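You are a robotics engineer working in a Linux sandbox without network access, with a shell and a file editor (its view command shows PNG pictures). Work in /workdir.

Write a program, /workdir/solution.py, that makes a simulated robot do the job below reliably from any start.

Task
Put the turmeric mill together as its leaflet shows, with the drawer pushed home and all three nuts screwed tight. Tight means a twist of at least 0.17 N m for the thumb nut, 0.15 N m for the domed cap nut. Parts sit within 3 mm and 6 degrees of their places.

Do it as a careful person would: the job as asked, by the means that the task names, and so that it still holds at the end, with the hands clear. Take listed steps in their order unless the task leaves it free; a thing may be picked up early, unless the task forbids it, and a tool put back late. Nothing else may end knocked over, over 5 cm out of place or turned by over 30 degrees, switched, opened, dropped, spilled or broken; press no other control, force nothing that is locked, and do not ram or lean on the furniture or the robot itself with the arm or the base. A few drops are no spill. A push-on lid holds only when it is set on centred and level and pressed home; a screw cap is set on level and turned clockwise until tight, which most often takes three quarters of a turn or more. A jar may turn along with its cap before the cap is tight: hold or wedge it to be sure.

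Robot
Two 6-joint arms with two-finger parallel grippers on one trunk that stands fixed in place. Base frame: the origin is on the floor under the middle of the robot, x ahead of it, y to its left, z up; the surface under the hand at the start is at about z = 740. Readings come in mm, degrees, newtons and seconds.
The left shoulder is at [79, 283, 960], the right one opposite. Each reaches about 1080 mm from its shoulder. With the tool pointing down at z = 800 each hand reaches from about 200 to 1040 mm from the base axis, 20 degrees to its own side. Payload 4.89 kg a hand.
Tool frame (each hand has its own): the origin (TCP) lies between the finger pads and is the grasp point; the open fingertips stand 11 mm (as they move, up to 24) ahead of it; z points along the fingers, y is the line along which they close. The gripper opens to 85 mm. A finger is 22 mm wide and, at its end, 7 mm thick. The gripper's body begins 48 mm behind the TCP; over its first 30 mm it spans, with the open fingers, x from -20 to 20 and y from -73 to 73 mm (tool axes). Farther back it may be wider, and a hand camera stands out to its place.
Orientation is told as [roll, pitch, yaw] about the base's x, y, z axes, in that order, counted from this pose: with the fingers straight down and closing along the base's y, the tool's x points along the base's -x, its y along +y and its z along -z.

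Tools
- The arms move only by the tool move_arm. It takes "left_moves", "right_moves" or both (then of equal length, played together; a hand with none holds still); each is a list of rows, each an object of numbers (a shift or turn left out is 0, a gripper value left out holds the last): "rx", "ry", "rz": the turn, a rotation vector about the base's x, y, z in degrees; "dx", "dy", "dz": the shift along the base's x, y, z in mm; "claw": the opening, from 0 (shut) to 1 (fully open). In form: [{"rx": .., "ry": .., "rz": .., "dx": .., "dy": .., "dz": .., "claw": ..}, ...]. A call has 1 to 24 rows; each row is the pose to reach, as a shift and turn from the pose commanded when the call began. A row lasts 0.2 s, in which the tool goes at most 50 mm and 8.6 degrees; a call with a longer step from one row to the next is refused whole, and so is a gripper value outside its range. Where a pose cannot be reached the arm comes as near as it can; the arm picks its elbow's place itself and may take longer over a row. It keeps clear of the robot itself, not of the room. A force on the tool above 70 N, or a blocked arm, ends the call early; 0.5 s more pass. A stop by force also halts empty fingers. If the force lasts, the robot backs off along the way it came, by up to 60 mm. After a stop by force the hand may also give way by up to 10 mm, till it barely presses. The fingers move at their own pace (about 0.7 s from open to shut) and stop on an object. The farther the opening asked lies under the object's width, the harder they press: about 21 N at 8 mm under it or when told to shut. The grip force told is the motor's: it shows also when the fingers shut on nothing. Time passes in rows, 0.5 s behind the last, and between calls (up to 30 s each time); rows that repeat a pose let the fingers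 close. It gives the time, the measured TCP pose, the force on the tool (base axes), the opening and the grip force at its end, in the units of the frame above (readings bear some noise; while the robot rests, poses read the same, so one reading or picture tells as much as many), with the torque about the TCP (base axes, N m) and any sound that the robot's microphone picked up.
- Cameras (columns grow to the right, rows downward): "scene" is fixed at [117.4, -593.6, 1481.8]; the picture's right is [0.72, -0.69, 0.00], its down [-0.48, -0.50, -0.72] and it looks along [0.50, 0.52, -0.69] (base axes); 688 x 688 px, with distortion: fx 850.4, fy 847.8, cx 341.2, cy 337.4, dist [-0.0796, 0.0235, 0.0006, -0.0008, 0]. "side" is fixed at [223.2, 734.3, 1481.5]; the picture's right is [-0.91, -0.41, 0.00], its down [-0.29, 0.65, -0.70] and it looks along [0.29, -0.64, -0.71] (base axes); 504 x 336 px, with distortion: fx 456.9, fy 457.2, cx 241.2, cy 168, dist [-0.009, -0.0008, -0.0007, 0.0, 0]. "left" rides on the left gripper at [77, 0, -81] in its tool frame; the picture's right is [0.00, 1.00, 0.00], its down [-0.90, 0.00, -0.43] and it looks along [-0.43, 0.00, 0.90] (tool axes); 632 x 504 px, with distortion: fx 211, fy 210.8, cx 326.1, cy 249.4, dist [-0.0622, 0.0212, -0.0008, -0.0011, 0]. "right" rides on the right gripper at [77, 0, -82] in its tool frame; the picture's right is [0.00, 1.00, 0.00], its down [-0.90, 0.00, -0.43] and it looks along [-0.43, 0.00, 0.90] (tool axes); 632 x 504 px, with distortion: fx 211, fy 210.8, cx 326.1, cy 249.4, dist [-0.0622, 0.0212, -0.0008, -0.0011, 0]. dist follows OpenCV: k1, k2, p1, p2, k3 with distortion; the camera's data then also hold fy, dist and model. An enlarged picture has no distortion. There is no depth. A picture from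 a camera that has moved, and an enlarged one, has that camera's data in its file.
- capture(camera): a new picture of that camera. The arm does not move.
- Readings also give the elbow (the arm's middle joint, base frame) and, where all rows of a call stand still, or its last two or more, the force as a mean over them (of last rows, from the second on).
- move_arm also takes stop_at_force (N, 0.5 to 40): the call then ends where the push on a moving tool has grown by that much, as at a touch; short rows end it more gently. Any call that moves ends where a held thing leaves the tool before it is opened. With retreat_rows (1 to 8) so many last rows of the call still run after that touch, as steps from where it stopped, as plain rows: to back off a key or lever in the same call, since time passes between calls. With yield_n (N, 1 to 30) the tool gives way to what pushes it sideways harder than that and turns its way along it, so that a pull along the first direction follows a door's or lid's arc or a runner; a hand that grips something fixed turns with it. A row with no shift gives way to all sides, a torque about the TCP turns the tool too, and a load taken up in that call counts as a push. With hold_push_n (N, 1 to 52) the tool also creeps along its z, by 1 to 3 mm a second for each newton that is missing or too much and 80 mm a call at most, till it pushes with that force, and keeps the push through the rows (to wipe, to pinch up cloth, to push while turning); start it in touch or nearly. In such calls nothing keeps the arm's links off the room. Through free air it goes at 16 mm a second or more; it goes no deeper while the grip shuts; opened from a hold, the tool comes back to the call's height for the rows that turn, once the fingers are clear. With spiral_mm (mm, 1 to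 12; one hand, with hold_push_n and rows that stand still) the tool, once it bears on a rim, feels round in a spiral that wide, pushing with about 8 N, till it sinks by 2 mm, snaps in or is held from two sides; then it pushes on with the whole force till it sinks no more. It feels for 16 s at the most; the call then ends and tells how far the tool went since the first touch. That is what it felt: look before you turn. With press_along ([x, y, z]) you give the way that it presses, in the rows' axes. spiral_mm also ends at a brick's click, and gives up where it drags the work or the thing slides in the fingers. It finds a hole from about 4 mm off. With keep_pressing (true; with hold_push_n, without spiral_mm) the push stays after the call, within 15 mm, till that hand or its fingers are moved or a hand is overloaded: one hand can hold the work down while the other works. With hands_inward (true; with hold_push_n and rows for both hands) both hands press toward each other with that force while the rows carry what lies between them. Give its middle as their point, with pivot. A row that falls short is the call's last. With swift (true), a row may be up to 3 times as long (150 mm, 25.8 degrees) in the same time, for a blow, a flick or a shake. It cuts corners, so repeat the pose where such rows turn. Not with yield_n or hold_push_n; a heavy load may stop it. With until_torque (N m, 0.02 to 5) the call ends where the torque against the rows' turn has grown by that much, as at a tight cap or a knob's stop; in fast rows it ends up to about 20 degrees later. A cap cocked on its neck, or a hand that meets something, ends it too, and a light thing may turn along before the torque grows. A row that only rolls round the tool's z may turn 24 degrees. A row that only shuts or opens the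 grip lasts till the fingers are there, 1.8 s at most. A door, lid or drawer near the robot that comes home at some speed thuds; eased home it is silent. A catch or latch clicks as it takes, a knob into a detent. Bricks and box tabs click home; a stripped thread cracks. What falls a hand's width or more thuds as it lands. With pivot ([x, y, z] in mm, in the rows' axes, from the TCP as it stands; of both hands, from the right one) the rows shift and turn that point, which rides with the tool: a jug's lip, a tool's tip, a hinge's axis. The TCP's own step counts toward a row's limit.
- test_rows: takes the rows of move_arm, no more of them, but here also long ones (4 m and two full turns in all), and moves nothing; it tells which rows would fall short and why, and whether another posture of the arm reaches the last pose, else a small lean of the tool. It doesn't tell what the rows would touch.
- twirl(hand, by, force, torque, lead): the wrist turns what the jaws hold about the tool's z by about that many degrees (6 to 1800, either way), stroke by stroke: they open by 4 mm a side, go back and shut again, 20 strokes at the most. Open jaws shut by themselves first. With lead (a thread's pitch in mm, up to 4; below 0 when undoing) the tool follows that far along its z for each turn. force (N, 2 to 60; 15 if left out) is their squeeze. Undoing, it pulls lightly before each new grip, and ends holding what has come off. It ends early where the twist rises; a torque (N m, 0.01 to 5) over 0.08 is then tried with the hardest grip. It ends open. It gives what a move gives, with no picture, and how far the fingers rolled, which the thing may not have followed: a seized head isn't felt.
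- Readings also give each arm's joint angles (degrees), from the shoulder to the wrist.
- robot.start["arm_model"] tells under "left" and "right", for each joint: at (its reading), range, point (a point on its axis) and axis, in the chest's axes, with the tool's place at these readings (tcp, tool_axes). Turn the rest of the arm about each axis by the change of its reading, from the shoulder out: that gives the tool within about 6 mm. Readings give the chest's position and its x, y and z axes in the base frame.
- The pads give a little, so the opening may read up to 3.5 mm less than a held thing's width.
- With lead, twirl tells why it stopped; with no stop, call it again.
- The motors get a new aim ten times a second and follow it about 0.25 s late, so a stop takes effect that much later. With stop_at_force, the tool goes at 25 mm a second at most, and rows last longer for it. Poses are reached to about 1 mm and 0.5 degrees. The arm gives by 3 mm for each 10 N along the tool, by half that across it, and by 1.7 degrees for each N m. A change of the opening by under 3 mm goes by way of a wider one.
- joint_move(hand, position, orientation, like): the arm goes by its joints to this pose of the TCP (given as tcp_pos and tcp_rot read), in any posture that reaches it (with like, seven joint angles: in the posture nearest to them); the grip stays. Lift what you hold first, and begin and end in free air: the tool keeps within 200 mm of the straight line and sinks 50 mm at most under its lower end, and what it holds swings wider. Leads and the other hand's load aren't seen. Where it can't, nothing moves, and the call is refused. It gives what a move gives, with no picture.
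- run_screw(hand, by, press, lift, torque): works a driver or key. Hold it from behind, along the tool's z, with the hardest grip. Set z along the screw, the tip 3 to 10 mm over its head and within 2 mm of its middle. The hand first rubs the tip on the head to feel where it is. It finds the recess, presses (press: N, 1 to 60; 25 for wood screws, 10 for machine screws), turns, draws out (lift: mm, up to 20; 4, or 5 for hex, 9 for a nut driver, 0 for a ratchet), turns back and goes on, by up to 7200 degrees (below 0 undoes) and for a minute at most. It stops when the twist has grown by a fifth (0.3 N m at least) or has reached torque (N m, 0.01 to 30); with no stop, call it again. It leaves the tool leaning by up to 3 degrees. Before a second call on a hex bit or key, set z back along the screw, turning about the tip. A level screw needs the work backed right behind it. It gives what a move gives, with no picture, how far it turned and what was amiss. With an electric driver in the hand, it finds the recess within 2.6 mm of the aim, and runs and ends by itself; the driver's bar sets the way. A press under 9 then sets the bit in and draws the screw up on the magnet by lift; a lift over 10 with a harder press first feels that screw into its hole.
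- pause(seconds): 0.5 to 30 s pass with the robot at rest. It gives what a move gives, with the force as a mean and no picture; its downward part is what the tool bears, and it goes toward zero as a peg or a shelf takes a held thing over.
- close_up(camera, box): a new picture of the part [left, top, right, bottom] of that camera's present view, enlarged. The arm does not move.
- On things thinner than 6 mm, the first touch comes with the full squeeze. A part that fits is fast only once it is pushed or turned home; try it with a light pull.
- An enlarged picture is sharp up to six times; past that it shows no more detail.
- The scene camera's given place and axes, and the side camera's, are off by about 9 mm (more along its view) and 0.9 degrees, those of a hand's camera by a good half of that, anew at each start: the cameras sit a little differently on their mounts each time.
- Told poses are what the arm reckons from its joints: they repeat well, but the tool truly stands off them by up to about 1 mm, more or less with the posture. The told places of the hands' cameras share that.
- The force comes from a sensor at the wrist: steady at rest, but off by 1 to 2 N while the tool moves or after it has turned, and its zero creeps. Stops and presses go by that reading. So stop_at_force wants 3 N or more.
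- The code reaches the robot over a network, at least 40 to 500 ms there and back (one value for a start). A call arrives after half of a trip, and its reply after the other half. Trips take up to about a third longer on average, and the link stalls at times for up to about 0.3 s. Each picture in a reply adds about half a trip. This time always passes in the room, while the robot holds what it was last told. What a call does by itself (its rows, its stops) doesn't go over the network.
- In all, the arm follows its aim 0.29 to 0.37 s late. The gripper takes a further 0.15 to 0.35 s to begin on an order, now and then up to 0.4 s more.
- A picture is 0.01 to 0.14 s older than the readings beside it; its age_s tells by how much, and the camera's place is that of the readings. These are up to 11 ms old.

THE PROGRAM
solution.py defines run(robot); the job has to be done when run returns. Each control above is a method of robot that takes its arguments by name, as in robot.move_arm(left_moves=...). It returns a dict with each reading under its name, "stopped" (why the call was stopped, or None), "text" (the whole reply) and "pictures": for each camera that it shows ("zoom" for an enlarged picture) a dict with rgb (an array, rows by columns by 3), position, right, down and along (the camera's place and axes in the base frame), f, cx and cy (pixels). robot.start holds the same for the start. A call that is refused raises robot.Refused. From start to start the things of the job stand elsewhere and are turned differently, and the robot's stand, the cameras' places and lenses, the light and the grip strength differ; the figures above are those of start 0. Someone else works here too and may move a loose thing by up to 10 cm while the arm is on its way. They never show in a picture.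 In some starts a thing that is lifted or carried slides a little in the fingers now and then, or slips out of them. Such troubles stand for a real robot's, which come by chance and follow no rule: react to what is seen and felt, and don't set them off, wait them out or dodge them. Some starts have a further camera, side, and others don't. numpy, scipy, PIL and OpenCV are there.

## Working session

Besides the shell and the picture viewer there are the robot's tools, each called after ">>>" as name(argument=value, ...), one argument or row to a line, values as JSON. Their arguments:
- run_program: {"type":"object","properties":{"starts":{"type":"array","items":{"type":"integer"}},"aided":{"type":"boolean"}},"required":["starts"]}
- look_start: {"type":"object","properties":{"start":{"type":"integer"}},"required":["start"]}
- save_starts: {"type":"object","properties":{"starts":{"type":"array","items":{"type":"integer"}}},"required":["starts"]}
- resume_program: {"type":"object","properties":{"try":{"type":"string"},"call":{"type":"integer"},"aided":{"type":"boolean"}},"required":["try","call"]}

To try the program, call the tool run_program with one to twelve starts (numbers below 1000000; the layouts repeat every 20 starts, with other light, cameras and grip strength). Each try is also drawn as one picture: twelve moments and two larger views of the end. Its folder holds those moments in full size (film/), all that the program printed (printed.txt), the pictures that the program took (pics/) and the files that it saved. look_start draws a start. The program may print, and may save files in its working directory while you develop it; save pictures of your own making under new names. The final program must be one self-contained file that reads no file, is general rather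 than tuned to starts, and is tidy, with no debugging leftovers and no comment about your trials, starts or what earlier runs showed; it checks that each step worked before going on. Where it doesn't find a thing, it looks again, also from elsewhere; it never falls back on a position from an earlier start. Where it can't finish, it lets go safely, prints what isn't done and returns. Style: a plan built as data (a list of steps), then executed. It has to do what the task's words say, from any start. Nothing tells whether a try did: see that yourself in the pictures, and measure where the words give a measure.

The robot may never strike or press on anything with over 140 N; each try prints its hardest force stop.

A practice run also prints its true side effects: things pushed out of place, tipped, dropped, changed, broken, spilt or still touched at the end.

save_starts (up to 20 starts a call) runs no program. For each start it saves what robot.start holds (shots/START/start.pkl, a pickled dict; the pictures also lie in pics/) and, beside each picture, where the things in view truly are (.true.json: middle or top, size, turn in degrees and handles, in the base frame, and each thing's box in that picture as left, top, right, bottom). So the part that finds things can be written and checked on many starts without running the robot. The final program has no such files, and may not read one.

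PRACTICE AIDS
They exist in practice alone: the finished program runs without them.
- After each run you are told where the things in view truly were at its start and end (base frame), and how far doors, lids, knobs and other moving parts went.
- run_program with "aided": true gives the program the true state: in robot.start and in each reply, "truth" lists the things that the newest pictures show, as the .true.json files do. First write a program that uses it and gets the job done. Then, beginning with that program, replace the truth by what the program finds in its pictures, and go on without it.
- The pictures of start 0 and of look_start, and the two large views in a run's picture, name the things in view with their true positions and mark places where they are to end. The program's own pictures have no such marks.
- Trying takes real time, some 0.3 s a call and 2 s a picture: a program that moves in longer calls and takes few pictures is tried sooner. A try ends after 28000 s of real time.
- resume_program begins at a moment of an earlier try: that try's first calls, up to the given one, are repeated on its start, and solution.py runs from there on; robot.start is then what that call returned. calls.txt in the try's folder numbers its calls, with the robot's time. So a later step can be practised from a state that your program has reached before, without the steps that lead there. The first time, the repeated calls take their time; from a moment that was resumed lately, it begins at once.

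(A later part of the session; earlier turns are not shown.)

```bash
cd /workdir/my; cat src/60_job.py src/70_plan.py
```

```text
# ---------------------------------------------------------------- putting the mill together

@dataclass(frozen=True)
class Seat:
    """Where a part goes, in the box's frame."""
    shape: Shape
    height: float          # of its foot, when it has gone in
    entry: float           # the height that its foot has to clear on the way there
    force: float = 4.0
    spot: tuple = (0.0, 0.0)
    yaws: tuple = tuple(range(0, 360, 15))
    twists: tuple = (0.0,)    # small turns to try if it doesn't go in
    blind: bool = False    # whether the part, in the hand, hides the box from the camera


@dataclass(frozen=True)
class Thread:
    """How a nut is run down."""
    seat: Seat
    height: float          # of its foot, when it is tight
    torque: float          # the least that counts as tight, N m
    stroke: float          # the turn that there is room for
    step: float            # the turn that adds a little to the twist, once the nut is down
    press: float = 0.0     # how far the hand bears down in a stroke, which keeps a loose shaft from turning along


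DRAWER_FLOOR, DRAWER_LIFT = 12.0, 17.0
DRAWER_START, DRAWER_IN, DRAWER_HOME = -136.0, -62.0, -31.0
KNOB_REACH = 56.0 + 11.0      # from the drawer's middle to the TCP of shut fingers on its knob
COLLAR_FOOT = 149.0
NUT_OPENING = 33.0
SEATED_TORQUE, GOAL_TORQUE, TORQUE_NOISE = 0.09, 0.25, 0.02
MOST_TURNS = 20
HEX_CREEP = 6.0               # how far the shaft turns in the crank's play while the nut is run down
SEARCH_OFFSETS = [np.zeros(3)] + [radius * heading(angle) for radius, count in ((1.1, 6), (2.2, 8))
                                  for angle in np.arange(count) * 360 / count]


class Job(Bench):
    """The steps of the leaflet."""

    def __init__(self, robot):
        super().__init__(robot)
        self.seated = {}

    def sight(self, arm, blind=False):
        """Measures the held part and the box from over the box."""
        pose = replace(arm.aim, place=arm.read('tcp_pos'))
        part, held = arm.hold.part, arm.hold.part_at(pose)
        view = arm.look_at(np.vstack([self.box.world(BOX.edges)[:, :3], held.world(held.shape.solid)]))
        seen = measure(view, held, view.unhidden(), 2.4, pose.yaw)
        if seen.clarity < 0.35 or gap(seen.place, held.place) > min(1.6 + 0.5 * part.slides, 2.6):
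            part.slides += 1
            raise Trouble(f'the {part.shape.name} has slid in the fingers')
        arm.hold = replace(Hold.of(seen, pose), part=part, pitch=arm.hold.pitch)
        if not (blind or self.track_box(arm, view, [held])):
            self.look_at_box(arm, arm.aim.yaw)

    def seat_pose(self, arm, hold, seat):
        """The hand's pose, nearest to its present yaw, with the part in its seat; None if there is none in reach."""
        place = self.box.point(*seat.spot, seat.height)
        poses = [arm.unwound(hold.pose_for(place, self.box.yaw + yaw)) for yaw in seat.yaws]
        poses = [pose for pose in poses
                 if arm.reaches(pose) and arm.reaches(pose.shifted((seat.entry + 10 - seat.height) * UP))]
        return min(poses, key=lambda pose: abs(pose.yaw - arm.aim.yaw), default=None)

    def can_seat(self, seat):
        def use(arm, hold):
            pose = self.seat_pose(arm, hold, seat)
            return IMPOSSIBLE if pose is None else min(arm.posture(pose)[0], 120) / 40
        return use

    def insert(self, arm, seat, yaw):
        """Brings the held part into its seat. If it slips out right over the seat, the hand takes it up from there."""
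        hold = arm.hold
        try:
            self.lower(arm, seat, yaw)
        except Trouble:
            pose = arm.unwound(hold.pose_for(self.box.point(*seat.spot, seat.height), yaw + hold.turn))
            if arm.hold is None and gap(arm.aim.place, pose.place) < 50:
                self.take_back(arm, pose, hold)
            raise

    def lower(self, arm, seat, yaw):
        """Lowers the held part into its seat, with the hand at about this yaw, and feels round if it lands high."""
        turn = yaw + arm.hold.turn - self.box.yaw

        def pose(height, offset=np.zeros(3), twist=0.0):
            place = self.box.point(*seat.spot, height) + offset
            return arm.unwound(arm.hold.pose_for(place, self.box.yaw + turn + twist))

        self.travel(arm, pose(seat.entry + 10))
        self.sight(arm, seat.blind)
        self.travel(arm, pose(seat.entry + 10))
        if seat.entry > seat.height + 50 and not arm.move(pose(seat.entry - 10), step=CAREFUL, feel=seat.force):
            arm.move(pose(seat.height + 20), step=GENTLE, feel=seat.force)
        tries = [(SEARCH_OFFSETS[0], twist) for twist in seat.twists]
        tries += [(offset, seat.twists[k % len(seat.twists)]) for k, offset in enumerate(SEARCH_OFFSETS[1:])]
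        foot = None
        for offset, twist in tries:
            if foot is not None:
                arm.move(arm.aim.shifted(3 * UP), pose(foot + 3, offset, twist), step=GENTLE)
            step = CAREFUL if foot is None else CAREFUL / 2
            arm.move(pose(seat.height - 2.5, offset, twist), step=step, feel=seat.force)
            foot = arm.hold.part_at(arm.measured()).place[2] - arm.table
            if foot < seat.height + 2.5:
                arm.hold.part.fitted, self.seated[seat] = True, arm.hold.part
                return
        raise Trouble(f'the {seat.shape.name} did not go in')

    def sits(self, arm, part, height):
        """Lifts the hand off a fitted part, and tells whether the part is seen where it should be."""
        part.place[2] = arm.table + height
        for lift in (55, 30):
            arm.move(arm.aim.shifted(lift * UP))
            view = arm.look_at(part.world(np.vstack([part.shape.solid, part.shape.surround])))
            seen = measure(view, part, view.unhidden(), 2.4)
            if seen.clarity > 0.4 and gap(seen.place, part.place) < 2.5:
                part.place = seen.place
                return True
        return False

    def unfit(self, part):
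        part.fitted = False
        self.seated = {seat: other for seat, other in self.seated.items() if other is not part}

    def take_back(self, arm, pose, hold):
        """Takes hold of a part that may lie askew in its seat, where the hand would have it in this pose."""
        part, grip = hold.part, hold.part.shape.grip
        self.unfit(part)
        part.lose(pose.place)
        above, opening = pose.at(max(arm.aim.place[2], pose.place[2] + 55)), min(1.25 * grip.opening, FULL_OPEN)
        arm.move(arm.aim.at(above.place[2]), above, opening=opening)
        arm.move(pose, step=GENTLE, feel=4)
        turns = [-30 if arm.posture(pose)[2] > 0 else 30] * 5 * (part.shape is RING)
        while arm.shut() > grip.width + 2.5 and turns:    # a cocked ring comes free only if held where it is narrowest
            arm.roll(replace(arm.aim, yaw=arm.aim.yaw + turns.pop()), opening)
        if arm.opening > grip.width - 4:
            arm.hold = replace(hold, rough=True)

    def leave(self, arm, height):
        """Lets go of a part in its seat. If it then doesn't sit right, the hand takes it again."""
        pose, hold = arm.aim, arm.hold
        if not self.sits(arm, self.let_go(arm), height):
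            self.take_back(arm, pose, hold)
            raise Trouble(f'the {hold.part.shape.name} does not sit right')

    def fit(self, seat):
        """Fetches a part, lowers it into its seat and checks that it sits there."""
        parts, use = self.loose(seat.shape), self.can_seat(seat)
        if seat.blind:
            self.find_lost()
            grasp = self.best_grasp(parts[0], use)
            self.look_at_box(grasp.arm if grasp else self.arms[0], 0)
        arm = self.fetch(parts, use)
        self.insert(arm, seat, self.seat_pose(arm, arm.hold, seat).yaw)
        self.leave(arm, seat.height)

    # The drawer

    def drawer_path(self, turn):
        """Points that the drawer and the hand pass on their way in, with the hand turned so from the drawer."""
        points = []
        for y in np.linspace(DRAWER_START, DRAWER_IN, 8):
            drawer = Part(DRAWER, self.box.point(0, y, DRAWER_LIFT), self.box.yaw)
            pose = Pose(drawer.point(*DRAWER.grip.spot), drawer.yaw + turn)
            points += [moved(hand_points(FULL_OPEN), pose.tool, pose.place),
                       drawer.world(DRAWER.solid * [1, 1, 0] - DRAWER_LIFT * UP)]
        return np.vstack(points)

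    def clear_way(self):
        """Moves aside what lies before the drawer's opening."""
        path = np.vstack([self.drawer_path(turn) for turn in DRAWER.grip.turns])
        self.keep_free = path[path[:, 2] < TABLE + 60]
        self.find_lost()
        for part in self.loose():
            if part.shape is not DRAWER and clearance(path, part.world(part.shape.solid)) < 8:
                self.set_down(self.fetch([part], any_use))

    def insert_drawer(self):
        """Carries the drawer by its front and slides it in as far as the fingers can follow."""
        def pose(hold, y, z):
            return hold.pose_for(self.box.point(0, y, z), self.box.yaw)

        def use(arm, hold):
            if all(arm.reaches(pose(hold, y, z)) for y, z in ((0, 120), (DRAWER_START, 120), (DRAWER_START, 0))):
                return min(rooms[round(-hold.turn) % 360], GOOD_ROOM)
            return IMPOSSIBLE

        self.clear_way()
        rooms = {turn: clearance(self.drawer_path(turn), self.clutter) for turn in DRAWER.grip.turns}
        arm = self.fetch(self.loose(DRAWER), use)
        self.travel(arm, pose(arm.hold, 0, 120))
        self.sight(arm)
        self.travel(arm, pose(arm.hold, DRAWER_START, 70))
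        if arm.move(arm.unwound(pose(arm.hold, DRAWER_START, DRAWER_LIFT)), step=GENTLE, feel=5):
            raise Trouble('something lies before the box')
        start = arm.aim
        if arm.move(arm.unwound(pose(arm.hold, DRAWER_IN, DRAWER_LIFT)), step=4, feel=5):
            arm.move(start, step=GENTLE)
            raise Trouble('the drawer caught on the box')
        arm.move(arm.unwound(pose(arm.hold, DRAWER_IN, DRAWER_FLOOR - 1)), step=1.5, feel=3)
        self.let_go(arm).fitted, self.keep_free = True, np.zeros((0, 3))
        arm.move(arm.aim.shifted(LOOK_HEIGHT * UP))

    def push_drawer(self):
        """Pushes on the knob with shut fingers, and checks by where they stopped that the drawer is home."""
        def pose(y, z, turn):
            return Pose(self.box.point(0, y - KNOB_REACH, z), self.box.yaw + turn)

        drawer = next(part for part in self.parts if part.shape is DRAWER)
        options = [(arm, turn) for arm in self.arms for turn in DRAWER.grip.turns
                   if arm.reaches(pose(DRAWER_IN - 15, 110, turn))]
        arm, turn = min(options, key=lambda option: (option[0].parked, abs(wrap(
            self.box.yaw + option[1] - option[0].aim.yaw))))
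        self.travel(arm, pose(DRAWER_IN - 15, 110, turn), 0)
        start = arm.unwound(pose(DRAWER_IN - 15, 48, turn))
        if arm.move(start, step=GENTLE, feel=5):
            raise Trouble('something lies before the drawer')
        arm.move(arm.unwound(pose(DRAWER_HOME + 4, 48, turn)), step=3, feel=6)
        stop = arm.read('tcp_pos')
        arm.move(start)
        self.look_at_box(arm, arm.aim.yaw)
        depth = self.box.local(stop)[1] + KNOB_REACH
        drawer.place = self.box.point(0, min(depth, DRAWER_HOME), DRAWER_FLOOR)
        if depth < DRAWER_HOME - 2.5:
            raise Trouble(f'the drawer stands {DRAWER_HOME - depth:.0f} mm out')

    # The nuts

    def stroke(self, arm, thread):
        """The hand's pose on a tight nut at the start of a stroke, and how far it can turn from there."""
        place = self.box.point(*thread.seat.spot, thread.height + thread.seat.shape.grip.spot[2] - 1 + thread.press / 2)
        inward = bearing(self.box.place - place) if any(thread.seat.spot) else arm.posture(Pose(place, 0))[1]
        pose = arm.unwound(Pose(place, inward))
        twist = arm.posture(pose)[2]
        before, after = (min(thread.stroke / 2, WRIST_TWIST - 1 - way * twist) for way in (1, -1))
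        return replace(pose, yaw=pose.yaw + before), before + after

    def can_screw(self, thread):
        def use(arm, hold):
            pose, stroke = self.stroke(arm, thread)
            return stroke / 10 if stroke > 45 and arm.reaches(pose.shifted(30 * UP)) else IMPOSSIBLE
        return use

    def reach_nut(self, thread, back=0.0):
        """Sets open fingers round the nut on its thread, this far past the start of a stroke. Gives the arm."""
        use = self.can_screw(thread)
        arm = max((arm for arm in self.arms if not arm.busy), key=lambda arm: use(arm, None) - arm.parked)
        nut = self.seated[thread.seat]
        if arm.parked:
            self.look_at_box(arm, 0)
        pose = self.stroke(arm, thread)[0]
        pose = Pose(at_height(nut.place, pose.place[2]), pose.yaw - back)
        self.travel(arm, pose.shifted(50 * UP), NUT_OPENING)
        if arm.move(pose, step=GENTLE, feel=5):
            raise Trouble(f'the fingers did not get round the {nut.shape.name}')
        return arm

    def tighten(self, thread):
        """Puts a nut on and runs it down stroke by stroke, till the wrist feels the twist that counts as tight."""
        if thread.seat in self.seated:
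            arm = self.reach_nut(thread)
        else:
            arm = self.fetch(self.loose(thread.seat.shape), self.can_screw(thread))
            self.insert(arm, thread.seat, self.stroke(arm, thread)[0].yaw)
            arm.hold.part.place = arm.hold.part_at(arm.aim).place
        nut, (start, stroke) = self.seated[thread.seat], self.stroke(arm, thread)
        start = replace(start, place=at_height(nut.place, start.place[2]))
        end = Pose(start.place - thread.press * UP, start.yaw - stroke)
        arm.roll(end.at(arm.aim.place[2] - thread.press), 0 if arm.hold else NUT_OPENING)
        arm.open(NUT_OPENING)
        drift = arm.twist(3)    # the sensor's zero drifts as the wrist turns
        arm.roll(start, NUT_OPENING)
        drift -= arm.twist(3)
        for _ in range(int(MOST_TURNS * 360 / stroke)):
            down = arm.roll(end, 0, torque=SEATED_TORQUE + max(drift, 0))
            if abs(arm.opening - nut.shape.grip.width) > 2.5:
                raise Trouble(f'the {nut.shape.name} is not between the fingers')
            arm.roll(start, NUT_OPENING)
            if down:
                if self.wrench(arm, thread, end, drift) > thread.torque + TORQUE_NOISE:
                    break
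                arm.roll(start, NUT_OPENING)
        else:
            raise Trouble(f'the {nut.shape.name} did not come tight')
        if not self.sits(arm, nut, thread.height):
            raise Trouble(f'the {nut.shape.name} is not all the way down')

    @staticmethod
    def wrench(arm, thread, end, drift):
        """Turns a nut on in small steps, till it is well tight or the fingers slip. Gives the greatest twist."""
        start, zero, twists = arm.aim, arm.twist(3), [0.0]
        for turned in np.arange(thread.step, start.yaw - end.yaw, thread.step):
            arm.roll(replace(end, yaw=start.yaw - turned), 0)
            zero += drift * thread.step / (start.yaw - end.yaw)
            twists.append(arm.twist() - zero)
            slipped = max(twists) > max(thread.torque + TORQUE_NOISE, twists[-1] + 0.07)
            if max(twists) > GOAL_TORQUE or slipped or (turned > 45 and max(twists) < 0.05):
                break
        arm.open(NUT_OPENING)
        return float(max(twists - np.linspace(0, arm.twist(3) - zero, len(twists))))

    # The crank

    def knob_pose(self, crank):
        """The pose in which a hand holds the crank's knob from the side."""
        pose = Pose(crank.point(KNOB_X, 0, KNOB.grip.spot[2]), crank.yaw + 180, 60)
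        return pose.shifted(-14 * pose.tool[:, 2])

    def turn_shaft(self, arm):
        """Turns the shaft till its hexagon about suits a crank that points to a side. Gives the angle that is left."""
        aside = 0
        for _ in range(6):
            collar = Part(COLLAR, at_height(self.box.place, arm.table + COLLAR_FOOT))
            pose = arm.unwound(Pose(collar.place + 80 * UP, arm.posture(Pose(collar.place, 0))[1] + aside))
            self.travel(arm, pose, NUT_OPENING)
            hexagon = find_hexagon(arm.look_at(collar.world(COLLAR.solid)), collar)
            if hexagon is None:
                self.look_at_box(arm, pose.yaw)
                aside = wrap(aside + 45, 135)    # the light falls otherwise from another side
                continue
            miss = wrap(hexagon.yaw - HEX_CREEP - 90, 60)
            if abs(miss) < 8:
                return miss
            pose = replace(pose, place=hexagon.place + 37 * UP)
            if arm.move(pose, step=GENTLE, feel=5) or not 3 < arm.shut() < 8:
                raise Trouble('the fingers did not get round the top of the shaft')
            arm.roll(replace(pose, yaw=pose.yaw - miss), 0, 8)
            arm.open(NUT_OPENING)
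        raise Trouble('the shaft is not turned to suit the crank')

    def fit_crank(self, seat, thread):
        """Sets the crank on the shaft. It would tip by itself, so the other hand holds its knob till the nut is on."""
        def toward_helper(arm, miss=0.0):
            return replace(seat, yaws=(miss - 90 * arm.side - self.box.yaw,))

        def crank_use(worker):
            knob = self.knob_pose(Part(CRANK, self.box.point(0, 0, seat.height), -90 * worker.side))

            def use(arm, hold):
                if arm is not worker or abs(wrap(hold.turn)) > 90 or not self.other(arm).reaches(knob):
                    return IMPOSSIBLE
                return self.can_seat(toward_helper(arm))(arm, hold) + self.can_screw(thread)(arm, hold)
            return use

        def nut_use(worker):
            def use(arm, hold):
                own_side = arm.side * (hold.part.place[1] - self.box.place[1]) > -30
                return 0.0 if arm is worker and own_side else IMPOSSIBLE
            return use

        def fitness(arm):
            able = crank_use(arm)(arm, Hold(crank, -np.array(CRANK.grip.spot), 0, 0))
            return able + 30 * self.handy(crank, crank_use(arm)) + 20 * self.handy(nut, nut_use(arm))

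        self.find_lost()
        (crank,), (nut,) = self.loose(CRANK), self.loose(CAP_NUT)
        if nut.shape.tilt:
            self.set_down(self.fetch([nut], any_use))
        arm = max(self.arms, key=fitness)
        if not self.handy(nut, nut_use(arm)):
            self.set_down(self.fetch([nut], any_use), nut_use(arm))
        miss = self.turn_shaft(arm)
        self.fetch([crank], crank_use(arm))
        self.insert(arm, seat, self.seat_pose(arm, arm.hold, toward_helper(arm, miss)).yaw)
        self.hand_over(arm)

    def hand_over(self, arm):
        """The other hand takes the crank's knob from the side, and then this one lets go."""
        helper, crank, held = self.other(arm), arm.hold.part, arm.hold.part_at(arm.measured())
        pose = helper.unwound(self.knob_pose(held))
        arm.busy = True
        try:
            self.travel(helper, pose.shifted(-120 * pose.tool[:, 2]), KNOB.grip.opening)
        finally:
            arm.busy, helper.busy = False, True
        try:
            helper.move(pose.shifted(-50 * pose.tool[:, 2]))
            if helper.move(pose, step=GENTLE, feel=6) or abs(helper.shut() - KNOB.grip.width) > 3:
                raise Trouble('the other hand did not get hold of the knob')
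            self.leave(arm, held.place[2] - arm.table)
        except Trouble:
            self.release_knob()
            raise
        if gap(crank.place, self.box.place) > 2:    # the shaft has been pulled aslant
            shift = at_height(self.box.place - crank.place, 0)
            helper.move(helper.aim.shifted(shift), step=CAREFUL, feel=6)
            crank.place += shift

    def fasten_crank(self, seat, thread):
        """Screws the cap nut on. If the one free hand can't get it, the crank comes off again to free the other."""
        if seat not in self.seated:
            self.fit_crank(seat, thread)
        try:
            self.tighten(thread)
        except Missing:
            self.take_crank_off(self.seated[seat])
            raise

    def take_crank_off(self, crank):
        """The free hand takes the crank back from the one that holds its knob, and sets it down."""
        arm = min(self.arms, key=lambda arm: arm.busy)
        if arm.hold:
            self.set_down(arm)
        pose = arm.unwound(Pose(crank.point(*CRANK.grip.spot), crank.yaw))
        self.travel(arm, pose.shifted(55 * UP), CRANK.grip.opening)
        if arm.move(pose, step=GENTLE, feel=5) or abs(arm.shut() - CRANK.grip.width) > 3:
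            raise Trouble('the fingers did not get round the crank')
        self.unfit(crank)
        arm.hold = Hold.of(crank, pose)
        self.release_knob()
        self.set_down(arm)

    def release_knob(self):
        for arm in self.arms:
            if arm.busy:
                arm.open(KNOB.grip.opening)
                arm.move(arm.aim.shifted(-120 * arm.aim.tool[:, 2]))
                arm.busy = False
                self.park(arm)

    def measure_crank(self, arm, crank):
        """Looks down on the fitted crank, from more sides if need be, and notes which way it points."""
        above, hub = self.box.point(0, 0, 290), crank.place[:2]
        poses = [arm.unwound(Pose(above, crank.yaw + turn)) for turn in (90, -90, 120, -120, 180, 0)]
        poses = [pose for pose in poses if arm.reaches(pose)]
        for pose in sorted(poses[:2], key=lambda pose: abs(pose.yaw - arm.aim.yaw)) + poses[2:]:
            self.travel(arm, pose, FULL_OPEN)
            view = arm.look_at(crank.world(disc(CRANK.radius, 20, step=30)))
            mask = view.unhidden()
            guess = next(peaks(view, CRANK_ARM, hub - 2, hub + 2, 1.0, mask, crank.place[2], 1), crank)
            seen = measure(view, Part(CRANK_ARM, crank.place, guess.yaw), mask, 1.8)
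            if (seen.score > 0.3 or seen.clarity > 0.7) and gap(seen.place, crank.place) < 4:
                crank.yaw = seen.yaw
                return
        raise Trouble('the crank does not sit right')

    def point_crank(self, seat, thread):
        """Swings the crank, which turns freely with the shaft and the tight nut, to where the leaflet shows it."""
        self.release_knob()
        crank, arm = self.seated[seat], min(self.arms, key=lambda arm: arm.parked)
        for _ in range(6):
            self.measure_crank(arm, crank)
            miss = wrap(crank.yaw - self.box.yaw)
            if abs(miss) < 1.5:
                return
            stroke = self.stroke(arm, thread)[1]
            swing = float(np.clip(miss, -stroke, stroke))
            arm = self.reach_nut(thread, (stroke - swing) / 2)
            arm.roll(replace(arm.aim, yaw=arm.aim.yaw - swing), 0, max(abs(swing) / 20, 4.0))
            arm.open(NUT_OPENING)
            crank.yaw -= swing
        raise Trouble('the crank does not point the right way')

    # After trouble, and at the end

    def recover(self):
        """Puts down what a hand has in it and lifts the hands off the work, but for one that holds the knob."""
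        for arm in self.arms:
            if arm.hold:
                self.unfit(arm.hold.part)
                self.set_down(arm)
            elif not (arm.busy or arm.parked):
                arm.open(min(arm.opening + 10, FULL_OPEN))
                arm.move(arm.aim.at(max(arm.aim.place[2], TABLE + 240)))

    def clear_hands(self):
        self.recover()
        self.release_knob()
        for arm in self.arms:
            if not arm.parked:
                self.park(arm)


# ---------------------------------------------------------------- the plan

NEAR_STUD = Thread(Seat(THUMB_NUT, 88, 94, 4, (-56, -56)), 82, 0.17, 90, 4)
FAR_STUD = Thread(Seat(THUMB_NUT, 88, 94, 4, (56, 56)), 82, 0.17, 90, 4)
SHAFT_END = Thread(Seat(CAP_NUT, 179, 186, 4), 173, 0.15, 216, 9, press=4)
SHAFT_HEX = Seat(CRANK, 163, 186, 3)

PLAN = [
    ('find the box', Job.find_box),
    ('calibrate the cameras', Job.calibrate_cameras),
    ('find the front of the box', Job.find_front),
    ('find the parts', Job.find_parts),
    ('slide the drawer in', Job.insert_drawer),
    ('push the drawer home', Job.push_drawer),
    ('set the ring burr in', Job.fit, Seat(RING, 60, 78)),
    ('stand the burr shaft in it', Job.fit, Seat(SHAFT, 60, 90)),
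    ('set the hopper on its studs', Job.fit, Seat(HOPPER, 78, 186, yaws=(45, 225), twists=(0, 0.8, -0.8), blind=True)),
    ('screw the first thumb nut tight', Job.tighten, NEAR_STUD),
    ('screw the second thumb nut tight', Job.tighten, FAR_STUD),
    ('put the lid on', Job.fit, Seat(LID, 123, 186)),
    ('put the collar on', Job.fit, Seat(COLLAR, COLLAR_FOOT, 186)),
    ('put the crank on', Job.fit_crank, SHAFT_HEX, SHAFT_END),
    ('screw the cap nut tight', Job.fasten_crank, SHAFT_HEX, SHAFT_END),
    ('point the crank as the leaflet shows', Job.point_crank, SHAFT_HEX, SHAFT_END),
]
TRIES, SEARCHES = 14, 3


def attempt(job, name, action, *arguments):
    """Does one step, backing off and trying again after trouble. Tells whether it is done."""
    troubles = []
    while len(troubles) < TRIES and sum(isinstance(trouble, Missing) for trouble in troubles) < SEARCHES:
        try:
            if troubles:
                job.recover()
            action(job, *arguments)
            return True
        except Exception as trouble:
            print(f'Could not {name}: {trouble}.')
            troubles.append(trouble)
    return False


def run(robot):
    job = Job(robot)
    done = 0
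    while done < len(PLAN) and attempt(job, *PLAN[done]):
        done += 1
    attempt(job, 'take the hands clear', Job.clear_hands)
    left = [name for name, *_ in PLAN[done:]]
    print(f'Not done: {"; ".join(left)}.' if left else 'The mill is put together.')
```

```bash
cd /workdir; tail -45 runs/032_start302/calls.txt | cut -c1-220; echo; tail -32 runs/032_start320/calls.txt | cut -c1-220; ls runs/032_start302/pics | tail -20
```

```text
396 946.2 s move_arm
397 950.6 s move_arm
398 954.7 s move_arm
399 959.3 s move_arm
400 963.6 s move_arm
401 968.0 s move_arm
402 972.1 s move_arm
403 976.7 s move_arm
404 981.2 s move_arm
405 985.6 s move_arm
406 990.0 s move_arm
407 994.5 s move_arm
408 998.0 s move_arm
409 999.4 s pause
410 1001.7 s move_arm
411 1003.1 s pause
412 1004.5 s pause
413 1006.7 s move_arm
414 1008.3 s move_arm
415 1009.8 s move_arm
416 1011.3 s move_arm
417 1013.2 s move_arm
418 1014.7 s move_arm
419 1016.1 s move_arm
420 1017.7 s move_arm
421 1020.2 s move_arm
422 1021.6 s pause
423 1023.2 s pause
424 1025.0 s move_arm
425 1025.5 s close_up
426 1027.6 s move_arm
427 1029.5 s move_arm
428 1034.8 s move_arm
429 1037.7 s move_arm
430 1038.1 s close_up
431 1042.8 s move_arm
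432 1045.9 s move_arm
433 1052.0 s move_arm
434 1053.6 s move_arm
435 1055.1 s move_arm
436 1058.2 s move_arm
437 1058.7 s close_up
438 1060.3 s move_arm
439 1061.8 s move_arm
440 1065.2 s move_arm

372 803.1 s move_arm
373 804.2 s pause
374 805.4 s pause
375 807.4 s move_arm
376 808.5 s move_arm
377 809.7 s move_arm
378 810.9 s move_arm
379 812.1 s move_arm
380 813.3 s move_arm
381 814.5 s move_arm
382 815.6 s move_arm
383 816.8 s move_arm
384 818.6 s move_arm
385 819.7 s pause
386 820.9 s pause
387 822.3 s move_arm
388 822.4 s close_up
389 824.1 s move_arm
390 825.7 s move_arm
391 830.6 s move_arm
392 833.2 s move_arm
393 833.4 s close_up
394 836.2 s move_arm
395 839.2 s move_arm
396 845.0 s move_arm
397 846.4 s move_arm
398 847.5 s move_arm
399 850.1 s move_arm
400 850.3 s close_up
401 851.5 s move_arm
402 852.7 s move_arm
403 858.2 s move_arm
401_zoom.json
401_zoom.png
403_zoom.json
403_zoom.png
406_zoom.json
406_zoom.png
413_zoom.json
413_zoom.png
423_zoom.json
423_zoom.png
425_zoom.json
425_zoom.png
430_zoom.json
430_zoom.png
478_zoom.json
478_zoom.png
483_zoom.json
483_zoom.png
491_zoom.json
491_zoom.png
```

```bash
cd /workdir/my; cat src/40_arm.py src/50_bench.py
```

```text
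# ---------------------------------------------------------------- the arms

FAST, GENTLE, CAREFUL = 45.0, 5.0, 2.0    # mm to a row
ARM_SPAN = 817.0
WRIST_TWIST = 166.0
MOST_ROWS = 24
UNDER_JOINT = disc(65, -58, step=18)


@dataclass(frozen=True)
class Pose:
    """A pose of a hand. Its camera trails the heading yaw; a positive pitch points the fingers that way."""
    place: np.ndarray
    yaw: float
    pitch: float = 0.0

    @cached_property
    def turn(self):
        return Rotation.from_euler('xyz', [0, -self.pitch, self.yaw], degrees=True)

    @cached_property
    def tool(self):
        return self.turn.as_matrix() * [-1, 1, -1]

    def shifted(self, shift):
        return replace(self, place=self.place + shift)

    def at(self, z):
        return replace(self, place=at_height(self.place, z))

    def toward(self, goal, share):
        return Pose(self.place + (goal.place - self.place) * share, self.yaw + (goal.yaw - self.yaw) * share,
                    self.pitch + (goal.pitch - self.pitch) * share)

    def angle_to(self, goal):
        return float(np.hypot(goal.yaw - self.yaw, goal.pitch - self.pitch))

    def resembles(self, other):
        """Whether the fingers stand about the same way in both poses."""
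        angle = abs(wrap(self.yaw - other.yaw, 180)) + abs(self.pitch - other.pitch)
        return gap(self.place, other.place) < 8 and angle < 15

    def steps_to(self, goal, step):
        count = int(max(np.linalg.norm(goal.place - self.place) / step, self.angle_to(goal) / 7.8)) + 1
        return [self.toward(goal, (k + 1) / count) for k in range(count)]


@dataclass
class Hold:
    """A part in the fingers: its foot from the TCP, in axes that turn with the hand, and its yaw from the hand's."""
    part: Part
    offset: np.ndarray
    turn: float
    pitch: float
    rough: bool = False

    @classmethod
    def of(cls, part, pose):
        return cls(part, (part.place - pose.place) @ spin(pose.yaw), part.yaw - pose.yaw, pose.pitch)

    def part_at(self, pose):
        return Part(self.part.shape, pose.place + spin(pose.yaw) @ self.offset, pose.yaw + self.turn)

    def pose_for(self, place, yaw):
        """The hand's pose that gives the part this place and yaw."""
        return Pose(place - spin(yaw - self.turn) @ self.offset, yaw - self.turn, self.pitch)

    def body(self, pose):
        solid = self.part.shape.solid
        points = moved(np.vstack([solid, solid * [1, 1, 0]]), spin(self.turn), self.offset)
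        return moved(points, replace(pose, pitch=pose.pitch - self.pitch).turn.as_matrix(), pose.place)

    def tipped(self):
        """The same hold on a fallen part, once the hand has leaned over to turn it toward upright."""
        shape = self.part.shape
        angle = shape.next_tilt - shape.tilt
        waist = Pose(None, 0, angle).turn.apply(self.offset + shape.round.waist_height(shape.tilt) * UP)
        foot = waist + spin(self.turn) @ at_height(shape.foot, -shape.round.waist_height(shape.next_tilt))
        return Hold(Part(fallen(shape.upright, shape.next_tilt)), foot, self.turn - shape.lean, self.pitch + angle)


class Arm:
    """One arm with its gripper and camera. Keeps track of the pose that it was last told to take."""

    def __init__(self, robot, name, readings):
        self.robot, self.name, self.readings = robot, name, readings
        self.side = 1 if name == 'left' else -1
        self.shoulder = np.array(readings['chest position']) + robot.start['arm_model'][name]['point'][0]
        self.mount, self.table = np.zeros(6), TABLE
        self.hold, self.opening, self.parked, self.busy = None, FULL_OPEN, False, False
        self.lens = robot.start['pictures'][name]
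        self.aim, self.turn = None, None
        self.adopt_pose()

    def read(self, what):
        return np.array(self.readings[f'{self.name}_{what}'], float)

    def call(self, control, **arguments):
        try:
            reply = getattr(self.robot, control)(**arguments)
        except self.robot.Refused as refusal:
            raise Trouble(f'the robot refused {control}: {refusal}') from refusal
        self.readings.update(reply)
        return reply

    def measured_turn(self):
        return Rotation.from_euler('xyz', self.read('tcp_rot'), degrees=True)

    def measured(self):
        """The pose that the arm reads, with the yaw counted through whole turns as the wrist stands."""
        _, pitch, yaw = self.read('tcp_rot')
        joints = self.read('joint angles')
        rough = self.side * (joints[-1] - joints[0])
        return Pose(self.read('tcp_pos'), rough + wrap(yaw - rough), -pitch)

    def adopt_pose(self):
        self.aim, self.turn = self.measured(), self.measured_turn()

    def wrist(self, pose):
        """The arm's bearing in this pose, the way that its last link points, and the ends of its wrist's links."""
        last = pose.place - 242 * pose.tool[:, 2]
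        reach = last - self.shoulder
        azimuth = bearing(reach) + self.side * np.degrees(np.arcsin(134 / max(np.hypot(*reach[:2]), 135)))
        across = heading(azimuth + 90)
        outward = np.cross(pose.tool[:, 2], across)
        outward /= np.linalg.norm(outward)
        return azimuth, outward, (last, last - 100 * outward, last - 100 * outward + self.side * 134 * across)

    def posture(self, pose):
        """How much stretch the arm has left in this pose, its bearing, and how far its wrist is twisted."""
        azimuth, outward, links = self.wrist(pose)
        twist = bearing(-pose.tool[:, 0] @ np.column_stack([outward, np.cross(outward, pose.tool[:, 2])]))
        return ARM_SPAN - np.linalg.norm(links[-1] - self.shoulder), azimuth, twist

    def reaches(self, pose):
        stretch, _, twist = self.posture(pose)
        return (8 < stretch < 620 and abs(twist) < WRIST_TWIST and self.side * pose.place[1] > -240
                and pose.place[0] > 180 and self.wrist(pose)[2][-1][2] > TABLE + 110)

    def unwound(self, pose):
        """The same pose, with the yaw counted as the wrist has to take it."""
        _, azimuth, twist = self.posture(pose)
        return replace(pose, yaw=azimuth + twist + wrap(pose.yaw - azimuth - twist))

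    def grounded(self, place):
        """A loose part's place, at the height that this arm reckons for what it lies on."""
        return at_height(place, self.table + BOX_TOP * on_box(place))

    def within_reach(self, pose):
        inward = heading(bearing(self.shoulder - pose.place))
        while self.posture(pose)[0] < 5 and gap(pose.place, self.shoulder) > 400:
            pose = pose.shifted(3 * inward)
        return pose

    def hull(self, pose, opening):
        """Points on the hand in this pose, and under the wrist if the hand leans so far that the wrist is low."""
        points = [moved(hand_points(round(opening)), pose.tool, pose.place)]
        if abs(pose.pitch) > 40:
            points += [UNDER_JOINT + joint for joint in self.wrist(pose)[2]]
        return np.vstack(points)

    def body(self, pose, opening=None):
        """Points on the hand in this pose, and on what it holds."""
        points = self.hull(pose, self.opening if opening is None else opening)
        return points if self.hold is None else np.vstack([points, self.hold.body(pose)])

    def rows(self, poses, opening=None):
        grip = {} if opening is None else {'claw': opening / FULL_OPEN}
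        steps = [np.r_[pose.place - self.aim.place, (pose.turn * self.turn.inv()).as_rotvec(degrees=True)]
                 for pose in poses]
        return [dict(zip(('dx', 'dy', 'dz', 'rx', 'ry', 'rz'), map(float, step)), **grip) for step in steps]

    def arrive(self, pose, free):
        """Notes the new aim. In free air the readings wear away what the bookkeeping has got wrong."""
        share = 0.3 if free else 0.0
        error = (self.measured_turn() * pose.turn.inv()).as_rotvec()
        miss = self.read('tcp_pos') - pose.place
        if np.linalg.norm(miss) > 12 or np.degrees(np.linalg.norm(error)) > 5:
            self.adopt_pose()
            raise Trouble(f'the {self.name} arm fell short')
        self.aim, self.turn = pose.shifted(share * miss), Rotation.from_rotvec(share * error) * pose.turn

    def halted(self, goal):
        """Notes where a stop has left the aim, which is on the way to the goal unless the hand gave way."""
        now = self.measured()
        way = (goal.place - self.aim.place) / (np.linalg.norm(goal.place - self.aim.place) + 1e-9)
        on_way = self.aim.place + way * ((now.place - self.aim.place) @ way)
        if np.linalg.norm(now.place - on_way) < 1.2 and self.aim.angle_to(goal) < 0.7:
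            self.aim = replace(self.aim, place=on_way)
        else:
            self.adopt_pose()

    def check_hold(self, since):
        if self.hold and self.read('width') < (4 if self.hold.rough else self.hold.part.shape.grip.width - 7):
            part, self.hold = self.hold.part, None
            part.lose((since + self.read('tcp_pos')) / 2)
            raise Trouble(f'the {part.shape.name} has slipped out of the fingers')

    def move(self, *goals, step=FAST, opening=None, feel=None):
        """Goes through the goals in straight lines. With feel it stops at that force, and tells whether it did."""
        poses = [self.aim]
        for goal in goals:
            poses += poses[-1].steps_to(goal, step) + [goal] * (step == FAST)
        poses = [self.within_reach(pose) for pose in poses[1:]]
        guard = {} if feel is None else {'stop_at_force': feel}
        self.parked = False
        self.opening = self.opening if opening is None else opening
        for first in range(0, len(poses), MOST_ROWS):
            batch, since = poses[first:first + MOST_ROWS], self.aim.place
            stopped = self.call('move_arm', **{f'{self.name}_moves': self.rows(batch, opening)}, **guard)['stopped']
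            if stopped:
                self.halted(batch[-1])
            else:
                self.arrive(batch[-1], free=step == FAST and first + MOST_ROWS >= len(poses))
            self.check_hold(since)
            if stopped and feel is None:
                raise Trouble(f'the {self.name} arm was stopped: {stopped}')
            if stopped:
                return True
        return False

    def open(self, opening):
        self.hold, self.opening = None, opening
        self.call('move_arm', **{f'{self.name}_moves': [{'claw': opening / FULL_OPEN}]})

    def shut(self):
        self.call('move_arm', **{f'{self.name}_moves': [{'claw': 0.0}]})
        self.opening = float(self.read('width'))
        return self.opening

    def roll(self, goal, opening, step=23.5, torque=None):
        """Sets the fingers, shifts the upright hand to the goal and turns it. Tells whether the torque stopped it."""
        angle, way = goal.yaw - self.aim.yaw, goal.place - self.aim.place
        count, shift = int(abs(angle) / step) + 1, dict(zip(('dx', 'dy', 'dz'), map(float, way)))
        rows = [{'claw': opening / FULL_OPEN}] + [shift] * 2 * bool(np.linalg.norm(way) > 1)
        rows += [dict(shift, rz=float(angle * k / count)) for k in range(1, count + 1)]
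        guard = {} if torque is None else {'until_torque': torque}
        stopped = self.call('move_arm', **{f'{self.name}_moves': rows}, **guard)['stopped']
        self.hold, self.opening = None, float(self.read('width'))
        if stopped:
            self.call('pause', seconds=0.5)
            self.adopt_pose()
            if torque is None or 'torque' not in stopped:
                raise Trouble(f'the {self.name} hand was stopped: {stopped}')
        else:
            self.aim = replace(self.aim, place=goal.place, yaw=goal.yaw)
            self.turn = Rotation.from_euler('z', angle, degrees=True) * self.turn
        return bool(stopped)

    def twist(self, readings=1):
        """The torque about the upright that the wrist feels, as the mean of so many readings."""
        twists = [self.read('ft_torque')[2]]
        while len(twists) < readings:
            self.call('pause', seconds=0.5)
            twists.append(self.read('ft_torque')[2])
        return float(np.mean(twists))

    def view(self, window):
        picture = self.call('close_up', camera=self.name, box=[int(edge) for edge in window])['pictures']['zoom']
        return View(picture, self.read('tcp_pos'), float(self.read('width')), self.mount)

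    def look_at(self, points):
        """A picture, enlarged so far that it just holds these points."""
        pose = self.measured()
        seen = (points - pose.place - pose.tool @ (CAMERA_PLACE + self.mount[:3])) @ pose.tool @ CAMERA_AXES
        size = np.array(self.lens['rgb'].shape[1::-1])
        pixels = seen[:, :2] / np.maximum(seen[:, 2:], 5) * self.lens['f'] + [self.lens['cx'], self.lens['cy']]
        low, high = np.clip(pixels.min(0) - 8, 0, size), np.clip(pixels.max(0) + 8, 0, size)
        span = size * np.clip(((high - low) / size).max(), 0.2, 0.9)
        corner = np.clip((low + high - span) / 2, 0, size - span)
        return self.view([*corner, *(corner + span)])


def move_both(goals, opening=None):
    """Moves several arms at once through free air, each straight to its goal."""
    count = max(len(arm.aim.steps_to(goal, FAST)) for arm, goal in goals.items())
    starts = {arm: arm.aim for arm in goals}
    for first in range(0, count + 1, MOST_ROWS):
        shares = np.minimum(np.arange(first + 1, min(first + MOST_ROWS, count + 1) + 1) / count, 1)
        paths = {arm: [starts[arm].toward(goal, share) for share in shares] for arm, goal in goals.items()}
        rows = {f'{arm.name}_moves': arm.rows(path, opening) for arm, path in paths.items()}
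        stopped = next(iter(goals)).call('move_arm', **rows)['stopped']
        for arm, path in paths.items():
            arm.parked, arm.opening = False, arm.opening if opening is None else opening
            if stopped:
                arm.adopt_pose()
            else:
                arm.arrive(path[-1], free=shares[-1] == 1)
        if stopped:
            raise Trouble(f'the arms were stopped: {stopped}')


# ---------------------------------------------------------------- finding, fetching and setting down

HIGH = TABLE + 300
SURVEY_WINDOW = (168, 30, 484, 282)
FINGER_WINDOW = (186, 230, 466, 454)
SURVEY_STOPS = (477, 637, 797)
LOOK_HEIGHT = 75.0
LEAST_ROOM, GOOD_ROOM = 4.5, 13.0
BOX_MATCH, CLUTTER_MATCH = 0.55, 0.7    # the least scores in these places, where an outline easily fits by chance
IMPOSSIBLE = -np.inf


def clearance(points, obstacles):
    """The least distance, up to 30, from the points to the columns under the obstacle points."""
    near = ((obstacles[:, :2] > points[:, :2].min(0) - 30) & (obstacles[:, :2] < points[:, :2].max(0) + 30)).all(1)
    obstacles = obstacles[near & (obstacles[:, 2] > points[:, 2].min() - 30)].astype(np.float32)
    if not len(obstacles):
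        return 30.0
    points = points[points[:, 2] < obstacles[:, 2].max() + 30].astype(np.float32)
    x, y, z = (points[:, i, None] - obstacles[:, i] for i in range(3))
< truncated lines 313-443 >
...       return False
        arm, pose = min(options, key=lambda option: option[1].place[2] + 40 * option[0].parked
                        + abs(option[1].yaw - option[0].aim.yaw) / 5)
        self.travel(arm, pose, FULL_OPEN)
        radius = max(rest.radius for rest in part.shape.rests)
        reach = radius + (slack or radius) + 10
        view = arm.look_at(spot + disc(reach, 0, step=reach))
        found = find_resting(view, part.shape, arm.grounded(spot), self.standing(), slack)
        if found is None or part.doubted_at(found.place) > 1:
            return False
        fallen_in_clutter = found.shape.tilt and clearance(found.place[None], self.clutter) < 8
        if found.score < (CLUTTER_MATCH if fallen_in_clutter else BOX_MATCH * on_box(spot)):
            return False
        part.shape, part.place, part.yaw = found.shape, found.place, found.yaw
        return True

    def likely_spots(self, part, arm, view):
        """Where one picture says that the part may be: upright on the table, on the box, or fallen on the table."""
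        upright, others = part.shape.rests[0], self.standing()
        found = find_part([view], upright, others, arm.table)
        if found:
            yield found.place
        if part.last is not None:
            found = find_resting(view, upright, arm.grounded(self.box.point(0, 0, BOX_TOP)), others, 75)
            if found and found.score > BOX_MATCH:
                yield found.place
        for spot in find_strays(view, upright, others, arm.table):
            if clearance(spot[None], self.clutter) > 8:
                yield spot

    def search(self, part):
        """Looks about till the part is found, standing or fallen over, beginning where it was last."""
        tried = []
        corners = [self.box.point(x, -x, BOX_TOP) for x in (45, -45) if part.last is not None]
        for arm, view in islice(self.more_views(part.last), 5 if any(arm.busy for arm in self.arms) else None):
            spots = self.likely_spots(part, arm, view)
            for spot in islice((spot for spot in spots if all(gap(spot, old) > 15 for old in tried)), 3):
                tried.append(spot)
                if self.inspect(part, spot):
                    return
            while corners:
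                if self.inspect(part, corners.pop(), 65):
                    return
        raise Missing(f'the {part.shape.name} is nowhere to be seen')

    def find_lost(self):
        for part in self.loose():
            if part.place is None:
                self.search(part)

    def find_box(self):
        self.survey()
        boxes = [box for box in map(find_box, self.views) if box]
        extra = (find_box(view) for _, view in self.more_views())
        self.box = max(boxes, key=lambda box: box.score) if boxes else next(filter(None, extra), None)
        if self.box is None:
            raise Trouble('the box is nowhere to be seen')
        self.box.place[2] = TABLE

    def calibrate_cameras(self):
        """Finds how each camera really sits on its hand, and the table's height as that arm reckons it."""
        for arm in self.arms:
            views, boxes = [], []
            for yaw in (40, -60):
                self.travel(arm, Pose(self.box.place + 190 * UP, yaw * arm.side), FULL_OPEN)
                views.append(arm.view((166, 72, 486, 327)))
                boxes.append(find_box(views[-1], self.box.place, 130))
                if boxes[-1] is None:
                    self.find_box()
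                    raise Trouble('the box was not where it had been')
                self.box.place[:2] = boxes[-1].place[:2]
            self.park(arm)
            fingers = arm.view(FINGER_WINDOW)
            arm.mount[:], box = calibrate(views, boxes, fingers)
            if min(support(view, box.world(BOX.edges), view.unhidden())[0] for view in views) < 0.75:
                arm.mount[:] = 0
                raise Trouble(f'the pictures of the {arm.name} camera do not agree')
            self.box, arm.table = box, box.place[2]
            self.views += views

    def find_front(self):
        """Looks at the box's faces till it finds the one with the drawer's opening."""
        faces = [Part(BOX, self.box.place, self.box.yaw + turn) for turn in (0, 90, 180, 270)]
        for face in sorted(faces, key=lambda face: -abs(heading(face.yaw)[1] - 0.1)):
            eye = face.point(0, -190, 250)
            poses = [(arm, arm.unwound(Pose(eye + 77 * heading(face.yaw + turn), face.yaw + turn)))
                     for arm in self.arms for turn in (0, 45, 90, 135, 180)]
            arm, pose = min(((arm, pose) for arm, pose in poses if arm.reaches(pose)),
                            key=lambda option: abs(option[1].yaw) - option[0].side * eye[1])
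            self.travel(arm, pose, FULL_OPEN)
            view = arm.look_at(face.world(slab(-80, 80, -80, 0, BOX_TOP, 40)))
            self.views.append(view)
            if opening_contrast(view, face) > 0.08:
                self.box.yaw = wrap(face.yaw)
                return
        raise Trouble('no face of the box shows an opening')

    def find_parts(self):
        """Finds each loose part in the pictures so far, or else in new ones, and notes what else is on the table."""
        for part in self.loose():
            found = find_part(self.views, part.shape, self.standing(part), self.box.place[2])
            if found:
                part.place, part.yaw = found.place, found.yaw
        self.clutter = map_clutter(self.views, self.standing())
        for part in self.loose():
            if part.place is None:
                self.search(part)
                self.clutter = self.clutter[np.hypot(*(self.clutter - part.place).T[:2]) > part.shape.radius + 40]

    def track_box(self, arm, view, hiding=()):
        """Measures the box anew, and with it what is fitted. Tells whether it was still about where it had been."""
        fitted = [part for part in self.parts if part.fitted]
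        guess = Part(BOX, at_height(self.box.place, arm.table), self.box.yaw)
        on_top = [part for part in fitted if part.shape is not DRAWER]
        box = measure(view, guess, view.unhidden([*on_top, *hiding]), 4.0)
        stayed = box.score > 0.3
        if not stayed:
            box = find_box(view, guess.place, 130)
            if box is None:
                return False
            box.place[2], box.yaw = arm.table, guess.yaw + wrap(box.yaw - guess.yaw, 90)
        for part in fitted:
            part.place, part.yaw = box.world(self.box.local(part.place))[0], part.yaw + box.yaw - self.box.yaw
        self.box = box
        return stayed

    def look_at_box(self, arm, yaw):
        for height in (215, 300, 300):
            pose = arm.unwound(Pose(self.box.place + height * UP, yaw))
            self.travel(arm, arm.within_reach(self.raised(arm, pose)))
            hiding = [arm.hold.part_at(arm.aim)] if arm.hold else []
            if self.track_box(arm, arm.look_at(self.box.world(disc(0.5 * height, BOX_TOP, step=50))), hiding):
                return
        raise Trouble('the box is not where it had been')

    # Fetching

    def best_grasp(self, part, use, rough=False):
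        """The arm and the turn of the hand that suit the part, its neighbours and its use best, or None."""
        options, grips = [], part.shape.grips + (part.shape.rough_grips if rough else ())
        for arm in [arm for arm in self.arms if not arm.busy]:
            obstacles = self.obstacles(arm, part)
            obstacles = obstacles[obstacles[:, 2] > part.place[2] + 2.5 * on_box(part.place)]
            for grasp in (Grasp(0.0, 0.0, arm, part, grip, turn) for grip in grips for turn in grip.turns):
                pose = grasp.pose()
                above = pose.shifted(LOOK_HEIGHT * UP)
                grasp.merit = use(arm, Hold.of(part, pose)) if arm.reaches(pose) and arm.reaches(above) else IMPOSSIBLE
                if grasp.merit > IMPOSSIBLE:
                    grasp.room = min(clearance(arm.hull(pose, grasp.grip.opening), obstacles), GOOD_ROOM)
                    grasp.room -= 5 * sum(pose.resembles(miss) for miss in self.misses)
                    grasp.merit += (grasp.room - (grasp.room < LEAST_ROOM) * (65 - 10 * grasp.room)
                                    + min(arm.posture(above)[0], 100) / 40 + min(arm.side * part.place[1], 0) / 100
                                    - abs(pose.yaw - arm.aim.yaw) / 120 - 0.5 * arm.parked - 6 * grasp.grip.rough)
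                    options.append(grasp)
        return max(options, key=lambda grasp: grasp.merit, default=None)

    def handy(self, part, use):
        grasp = self.best_grasp(part, use)
        return grasp is not None and grasp.room >= LEAST_ROOM

    def pick(self, grasp):
        """Looks at the part from close by and takes it. Tells whether it is in the hand."""
        arm, part, grip = grasp.arm, grasp.part, grasp.grip
        part.place = arm.grounded(part.place)
        self.travel(arm, grasp.pose().shifted(LOOK_HEIGHT * UP), grip.opening)
        view = arm.look_at(part.world(np.vstack([part.shape.solid, part.shape.surround])))
        seen = measure(view, part, view.unhidden(), 8.0)
        if seen.score < part.shape.match and seen.clarity < (0.5 if part.doubted_at(part.place) else 0.8):
            part.doubts += (part.place,)
            part.lose(part.place)
            return False
        stayed = gap(seen.place, part.place) < 6
        part.place, part.yaw = seen.place, seen.yaw
        if not stayed:
            return False
        pose = grasp.pose()
        above = pose.at(arm.aim.place[2])
        arm.move(above)
        if not arm.move(pose, step=GENTLE, feel=5):
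            pose = replace(pose, place=arm.read('tcp_pos'))
            if abs(arm.shut() - grip.width) < 2.5 or grip.rough and arm.opening > 6:
                arm.hold = replace(Hold.of(part, pose), rough=grip.rough)
                arm.hold.offset[1] = -(spin(arm.hold.turn) @ grip.spot)[1]
                return True
            arm.open(grip.opening)
        self.misses.append(pose)
        arm.move(above)
        return False

    def fetch(self, parts, use):
        """Takes one of these parts so that it can be used, first standing it up or making room if need be."""
        for _ in range(14):
            self.find_lost()
            lying = [part for part in parts if part.shape.tilt][:1]
            astray = [part for part in parts if on_box(part.place)]
            wanted, need = (lying, can_tip) if lying else (astray or parts, use)
            grasps = filter(None, (self.best_grasp(part, need) for part in wanted))
            grasp = max(grasps, key=lambda grasp: grasp.merit, default=None)
            if grasp is None or grasp.room < LEAST_ROOM:
                if self.make_room(grasp.part if grasp else wanted[0], need):
                    continue
            if grasp is None:
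                raise Missing(f'the {parts[0].shape.name} is out of reach')
            if self.pick(grasp):
                if lying:
                    self.tip_over(grasp.arm, use)
                elif astray:    # it may have lain askew there
                    self.set_down(grasp.arm, use)
                else:
                    return grasp.arm
        raise Missing(f'the {parts[0].shape.name} could not be taken')

    def tip_over(self, arm, use):
        """Sets a fallen part down again with the hand leaning the other way, which turns it toward upright."""
        part, hold = arm.hold.part, arm.hold.tipped()
        part.shape, arm.hold = hold.part.shape, replace(hold, part=part)
        self.set_down(arm, can_tip if part.shape.tilt else use)
        if not part.shape.tilt:
            part.lose(part.place)
            self.inspect(part, part.last)

    def make_room(self, part, use):
        """Moves the part, or else a neighbour that hems it in, to a free spot. Tells whether anything was moved."""
        solid = part.world(part.shape.solid * [1, 1, 0])
        neighbours = [other for other in self.standing(part, self.box) if not other.fitted
                      and gap(other.place, part.place) < other.shape.radius + part.shape.radius + 50]
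        neighbours.sort(key=lambda other: clearance(solid, other.world(other.shape.solid)))
        grasps = filter(None, (self.best_grasp(other, any_use, rough=True) for other in [part] + neighbours))
        grasp = max(grasps, key=lambda grasp: min(grasp.room, LEAST_ROOM), default=None)
        if grasp is None or grasp.room < 1:
            return False
        if self.pick(grasp):
            self.set_down(grasp.arm, *((use,) if grasp.part is part else (any_use, part)))
        return True

    def free_pose(self, arm, use, away_from):
        """The nearest pose in which the held part stands free on the table and can be taken again for its use."""
        hold, shape = arm.hold, arm.hold.part.shape
        obstacles, here = self.obstacles(arm), hold.part_at(arm.aim)
        taken = cKDTree(np.vstack([obstacles, self.keep_free])[:, :2])
        spots = [np.array([x, self.box.place[1] + y, arm.table])
                 for x in range(330, 800, 20) for y in range(-340, 341, 20)]
        if away_from:
            spots = [spot for spot in spots if gap(spot, away_from.place) > shape.radius + away_from.shape.radius + 60]
        for margin in (35, 18):
            for spot in sorted(spots, key=lambda spot: gap(spot, here.place) + 0.3 * gap(spot, self.box.place)):
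                for turn in (0, 45, -45, 90, -90, 135, -135, 180) if taken.query(spot[:2])[0] > margin else ():
                    part, pose = Part(shape, spot, here.yaw + turn), arm.unwound(hold.pose_for(spot, here.yaw + turn))
                    if (taken.query(part.world(shape.solid)[:, :2])[0].min() > margin
                            and arm.reaches(pose) and arm.reaches(pose.shifted(LOOK_HEIGHT * UP))
                            and clearance(arm.hull(pose, shape.grip.opening), obstacles) > 10):
                        grasp = self.best_grasp(part, use)
                        if grasp and grasp.room > 10:
                            return pose
                        if not shape.period:
                            break
        raise Missing(f'there is no free spot for the {shape.name}')

    def set_down(self, arm, use=any_use, away_from=None):
        """Stands the held part on a free spot."""
        pose, rough = self.free_pose(arm, use, away_from), arm.hold.rough
        self.travel(arm, pose.shifted(25 * UP))
        arm.move(pose.shifted(-3 * UP), step=CAREFUL, feel=4)
        part = self.let_go(arm)
        part.place[2] = arm.table
        if rough:
            part.lose(part.place)
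        arm.move(arm.aim.shifted(LOOK_HEIGHT * UP))

    @staticmethod
    def let_go(arm):
        part, now = arm.hold.part, arm.hold.part_at(replace(arm.aim, place=arm.read('tcp_pos')))
        part.place, part.yaw = now.place, now.yaw
        arm.open(part.shape.grip.opening)
        return part
```

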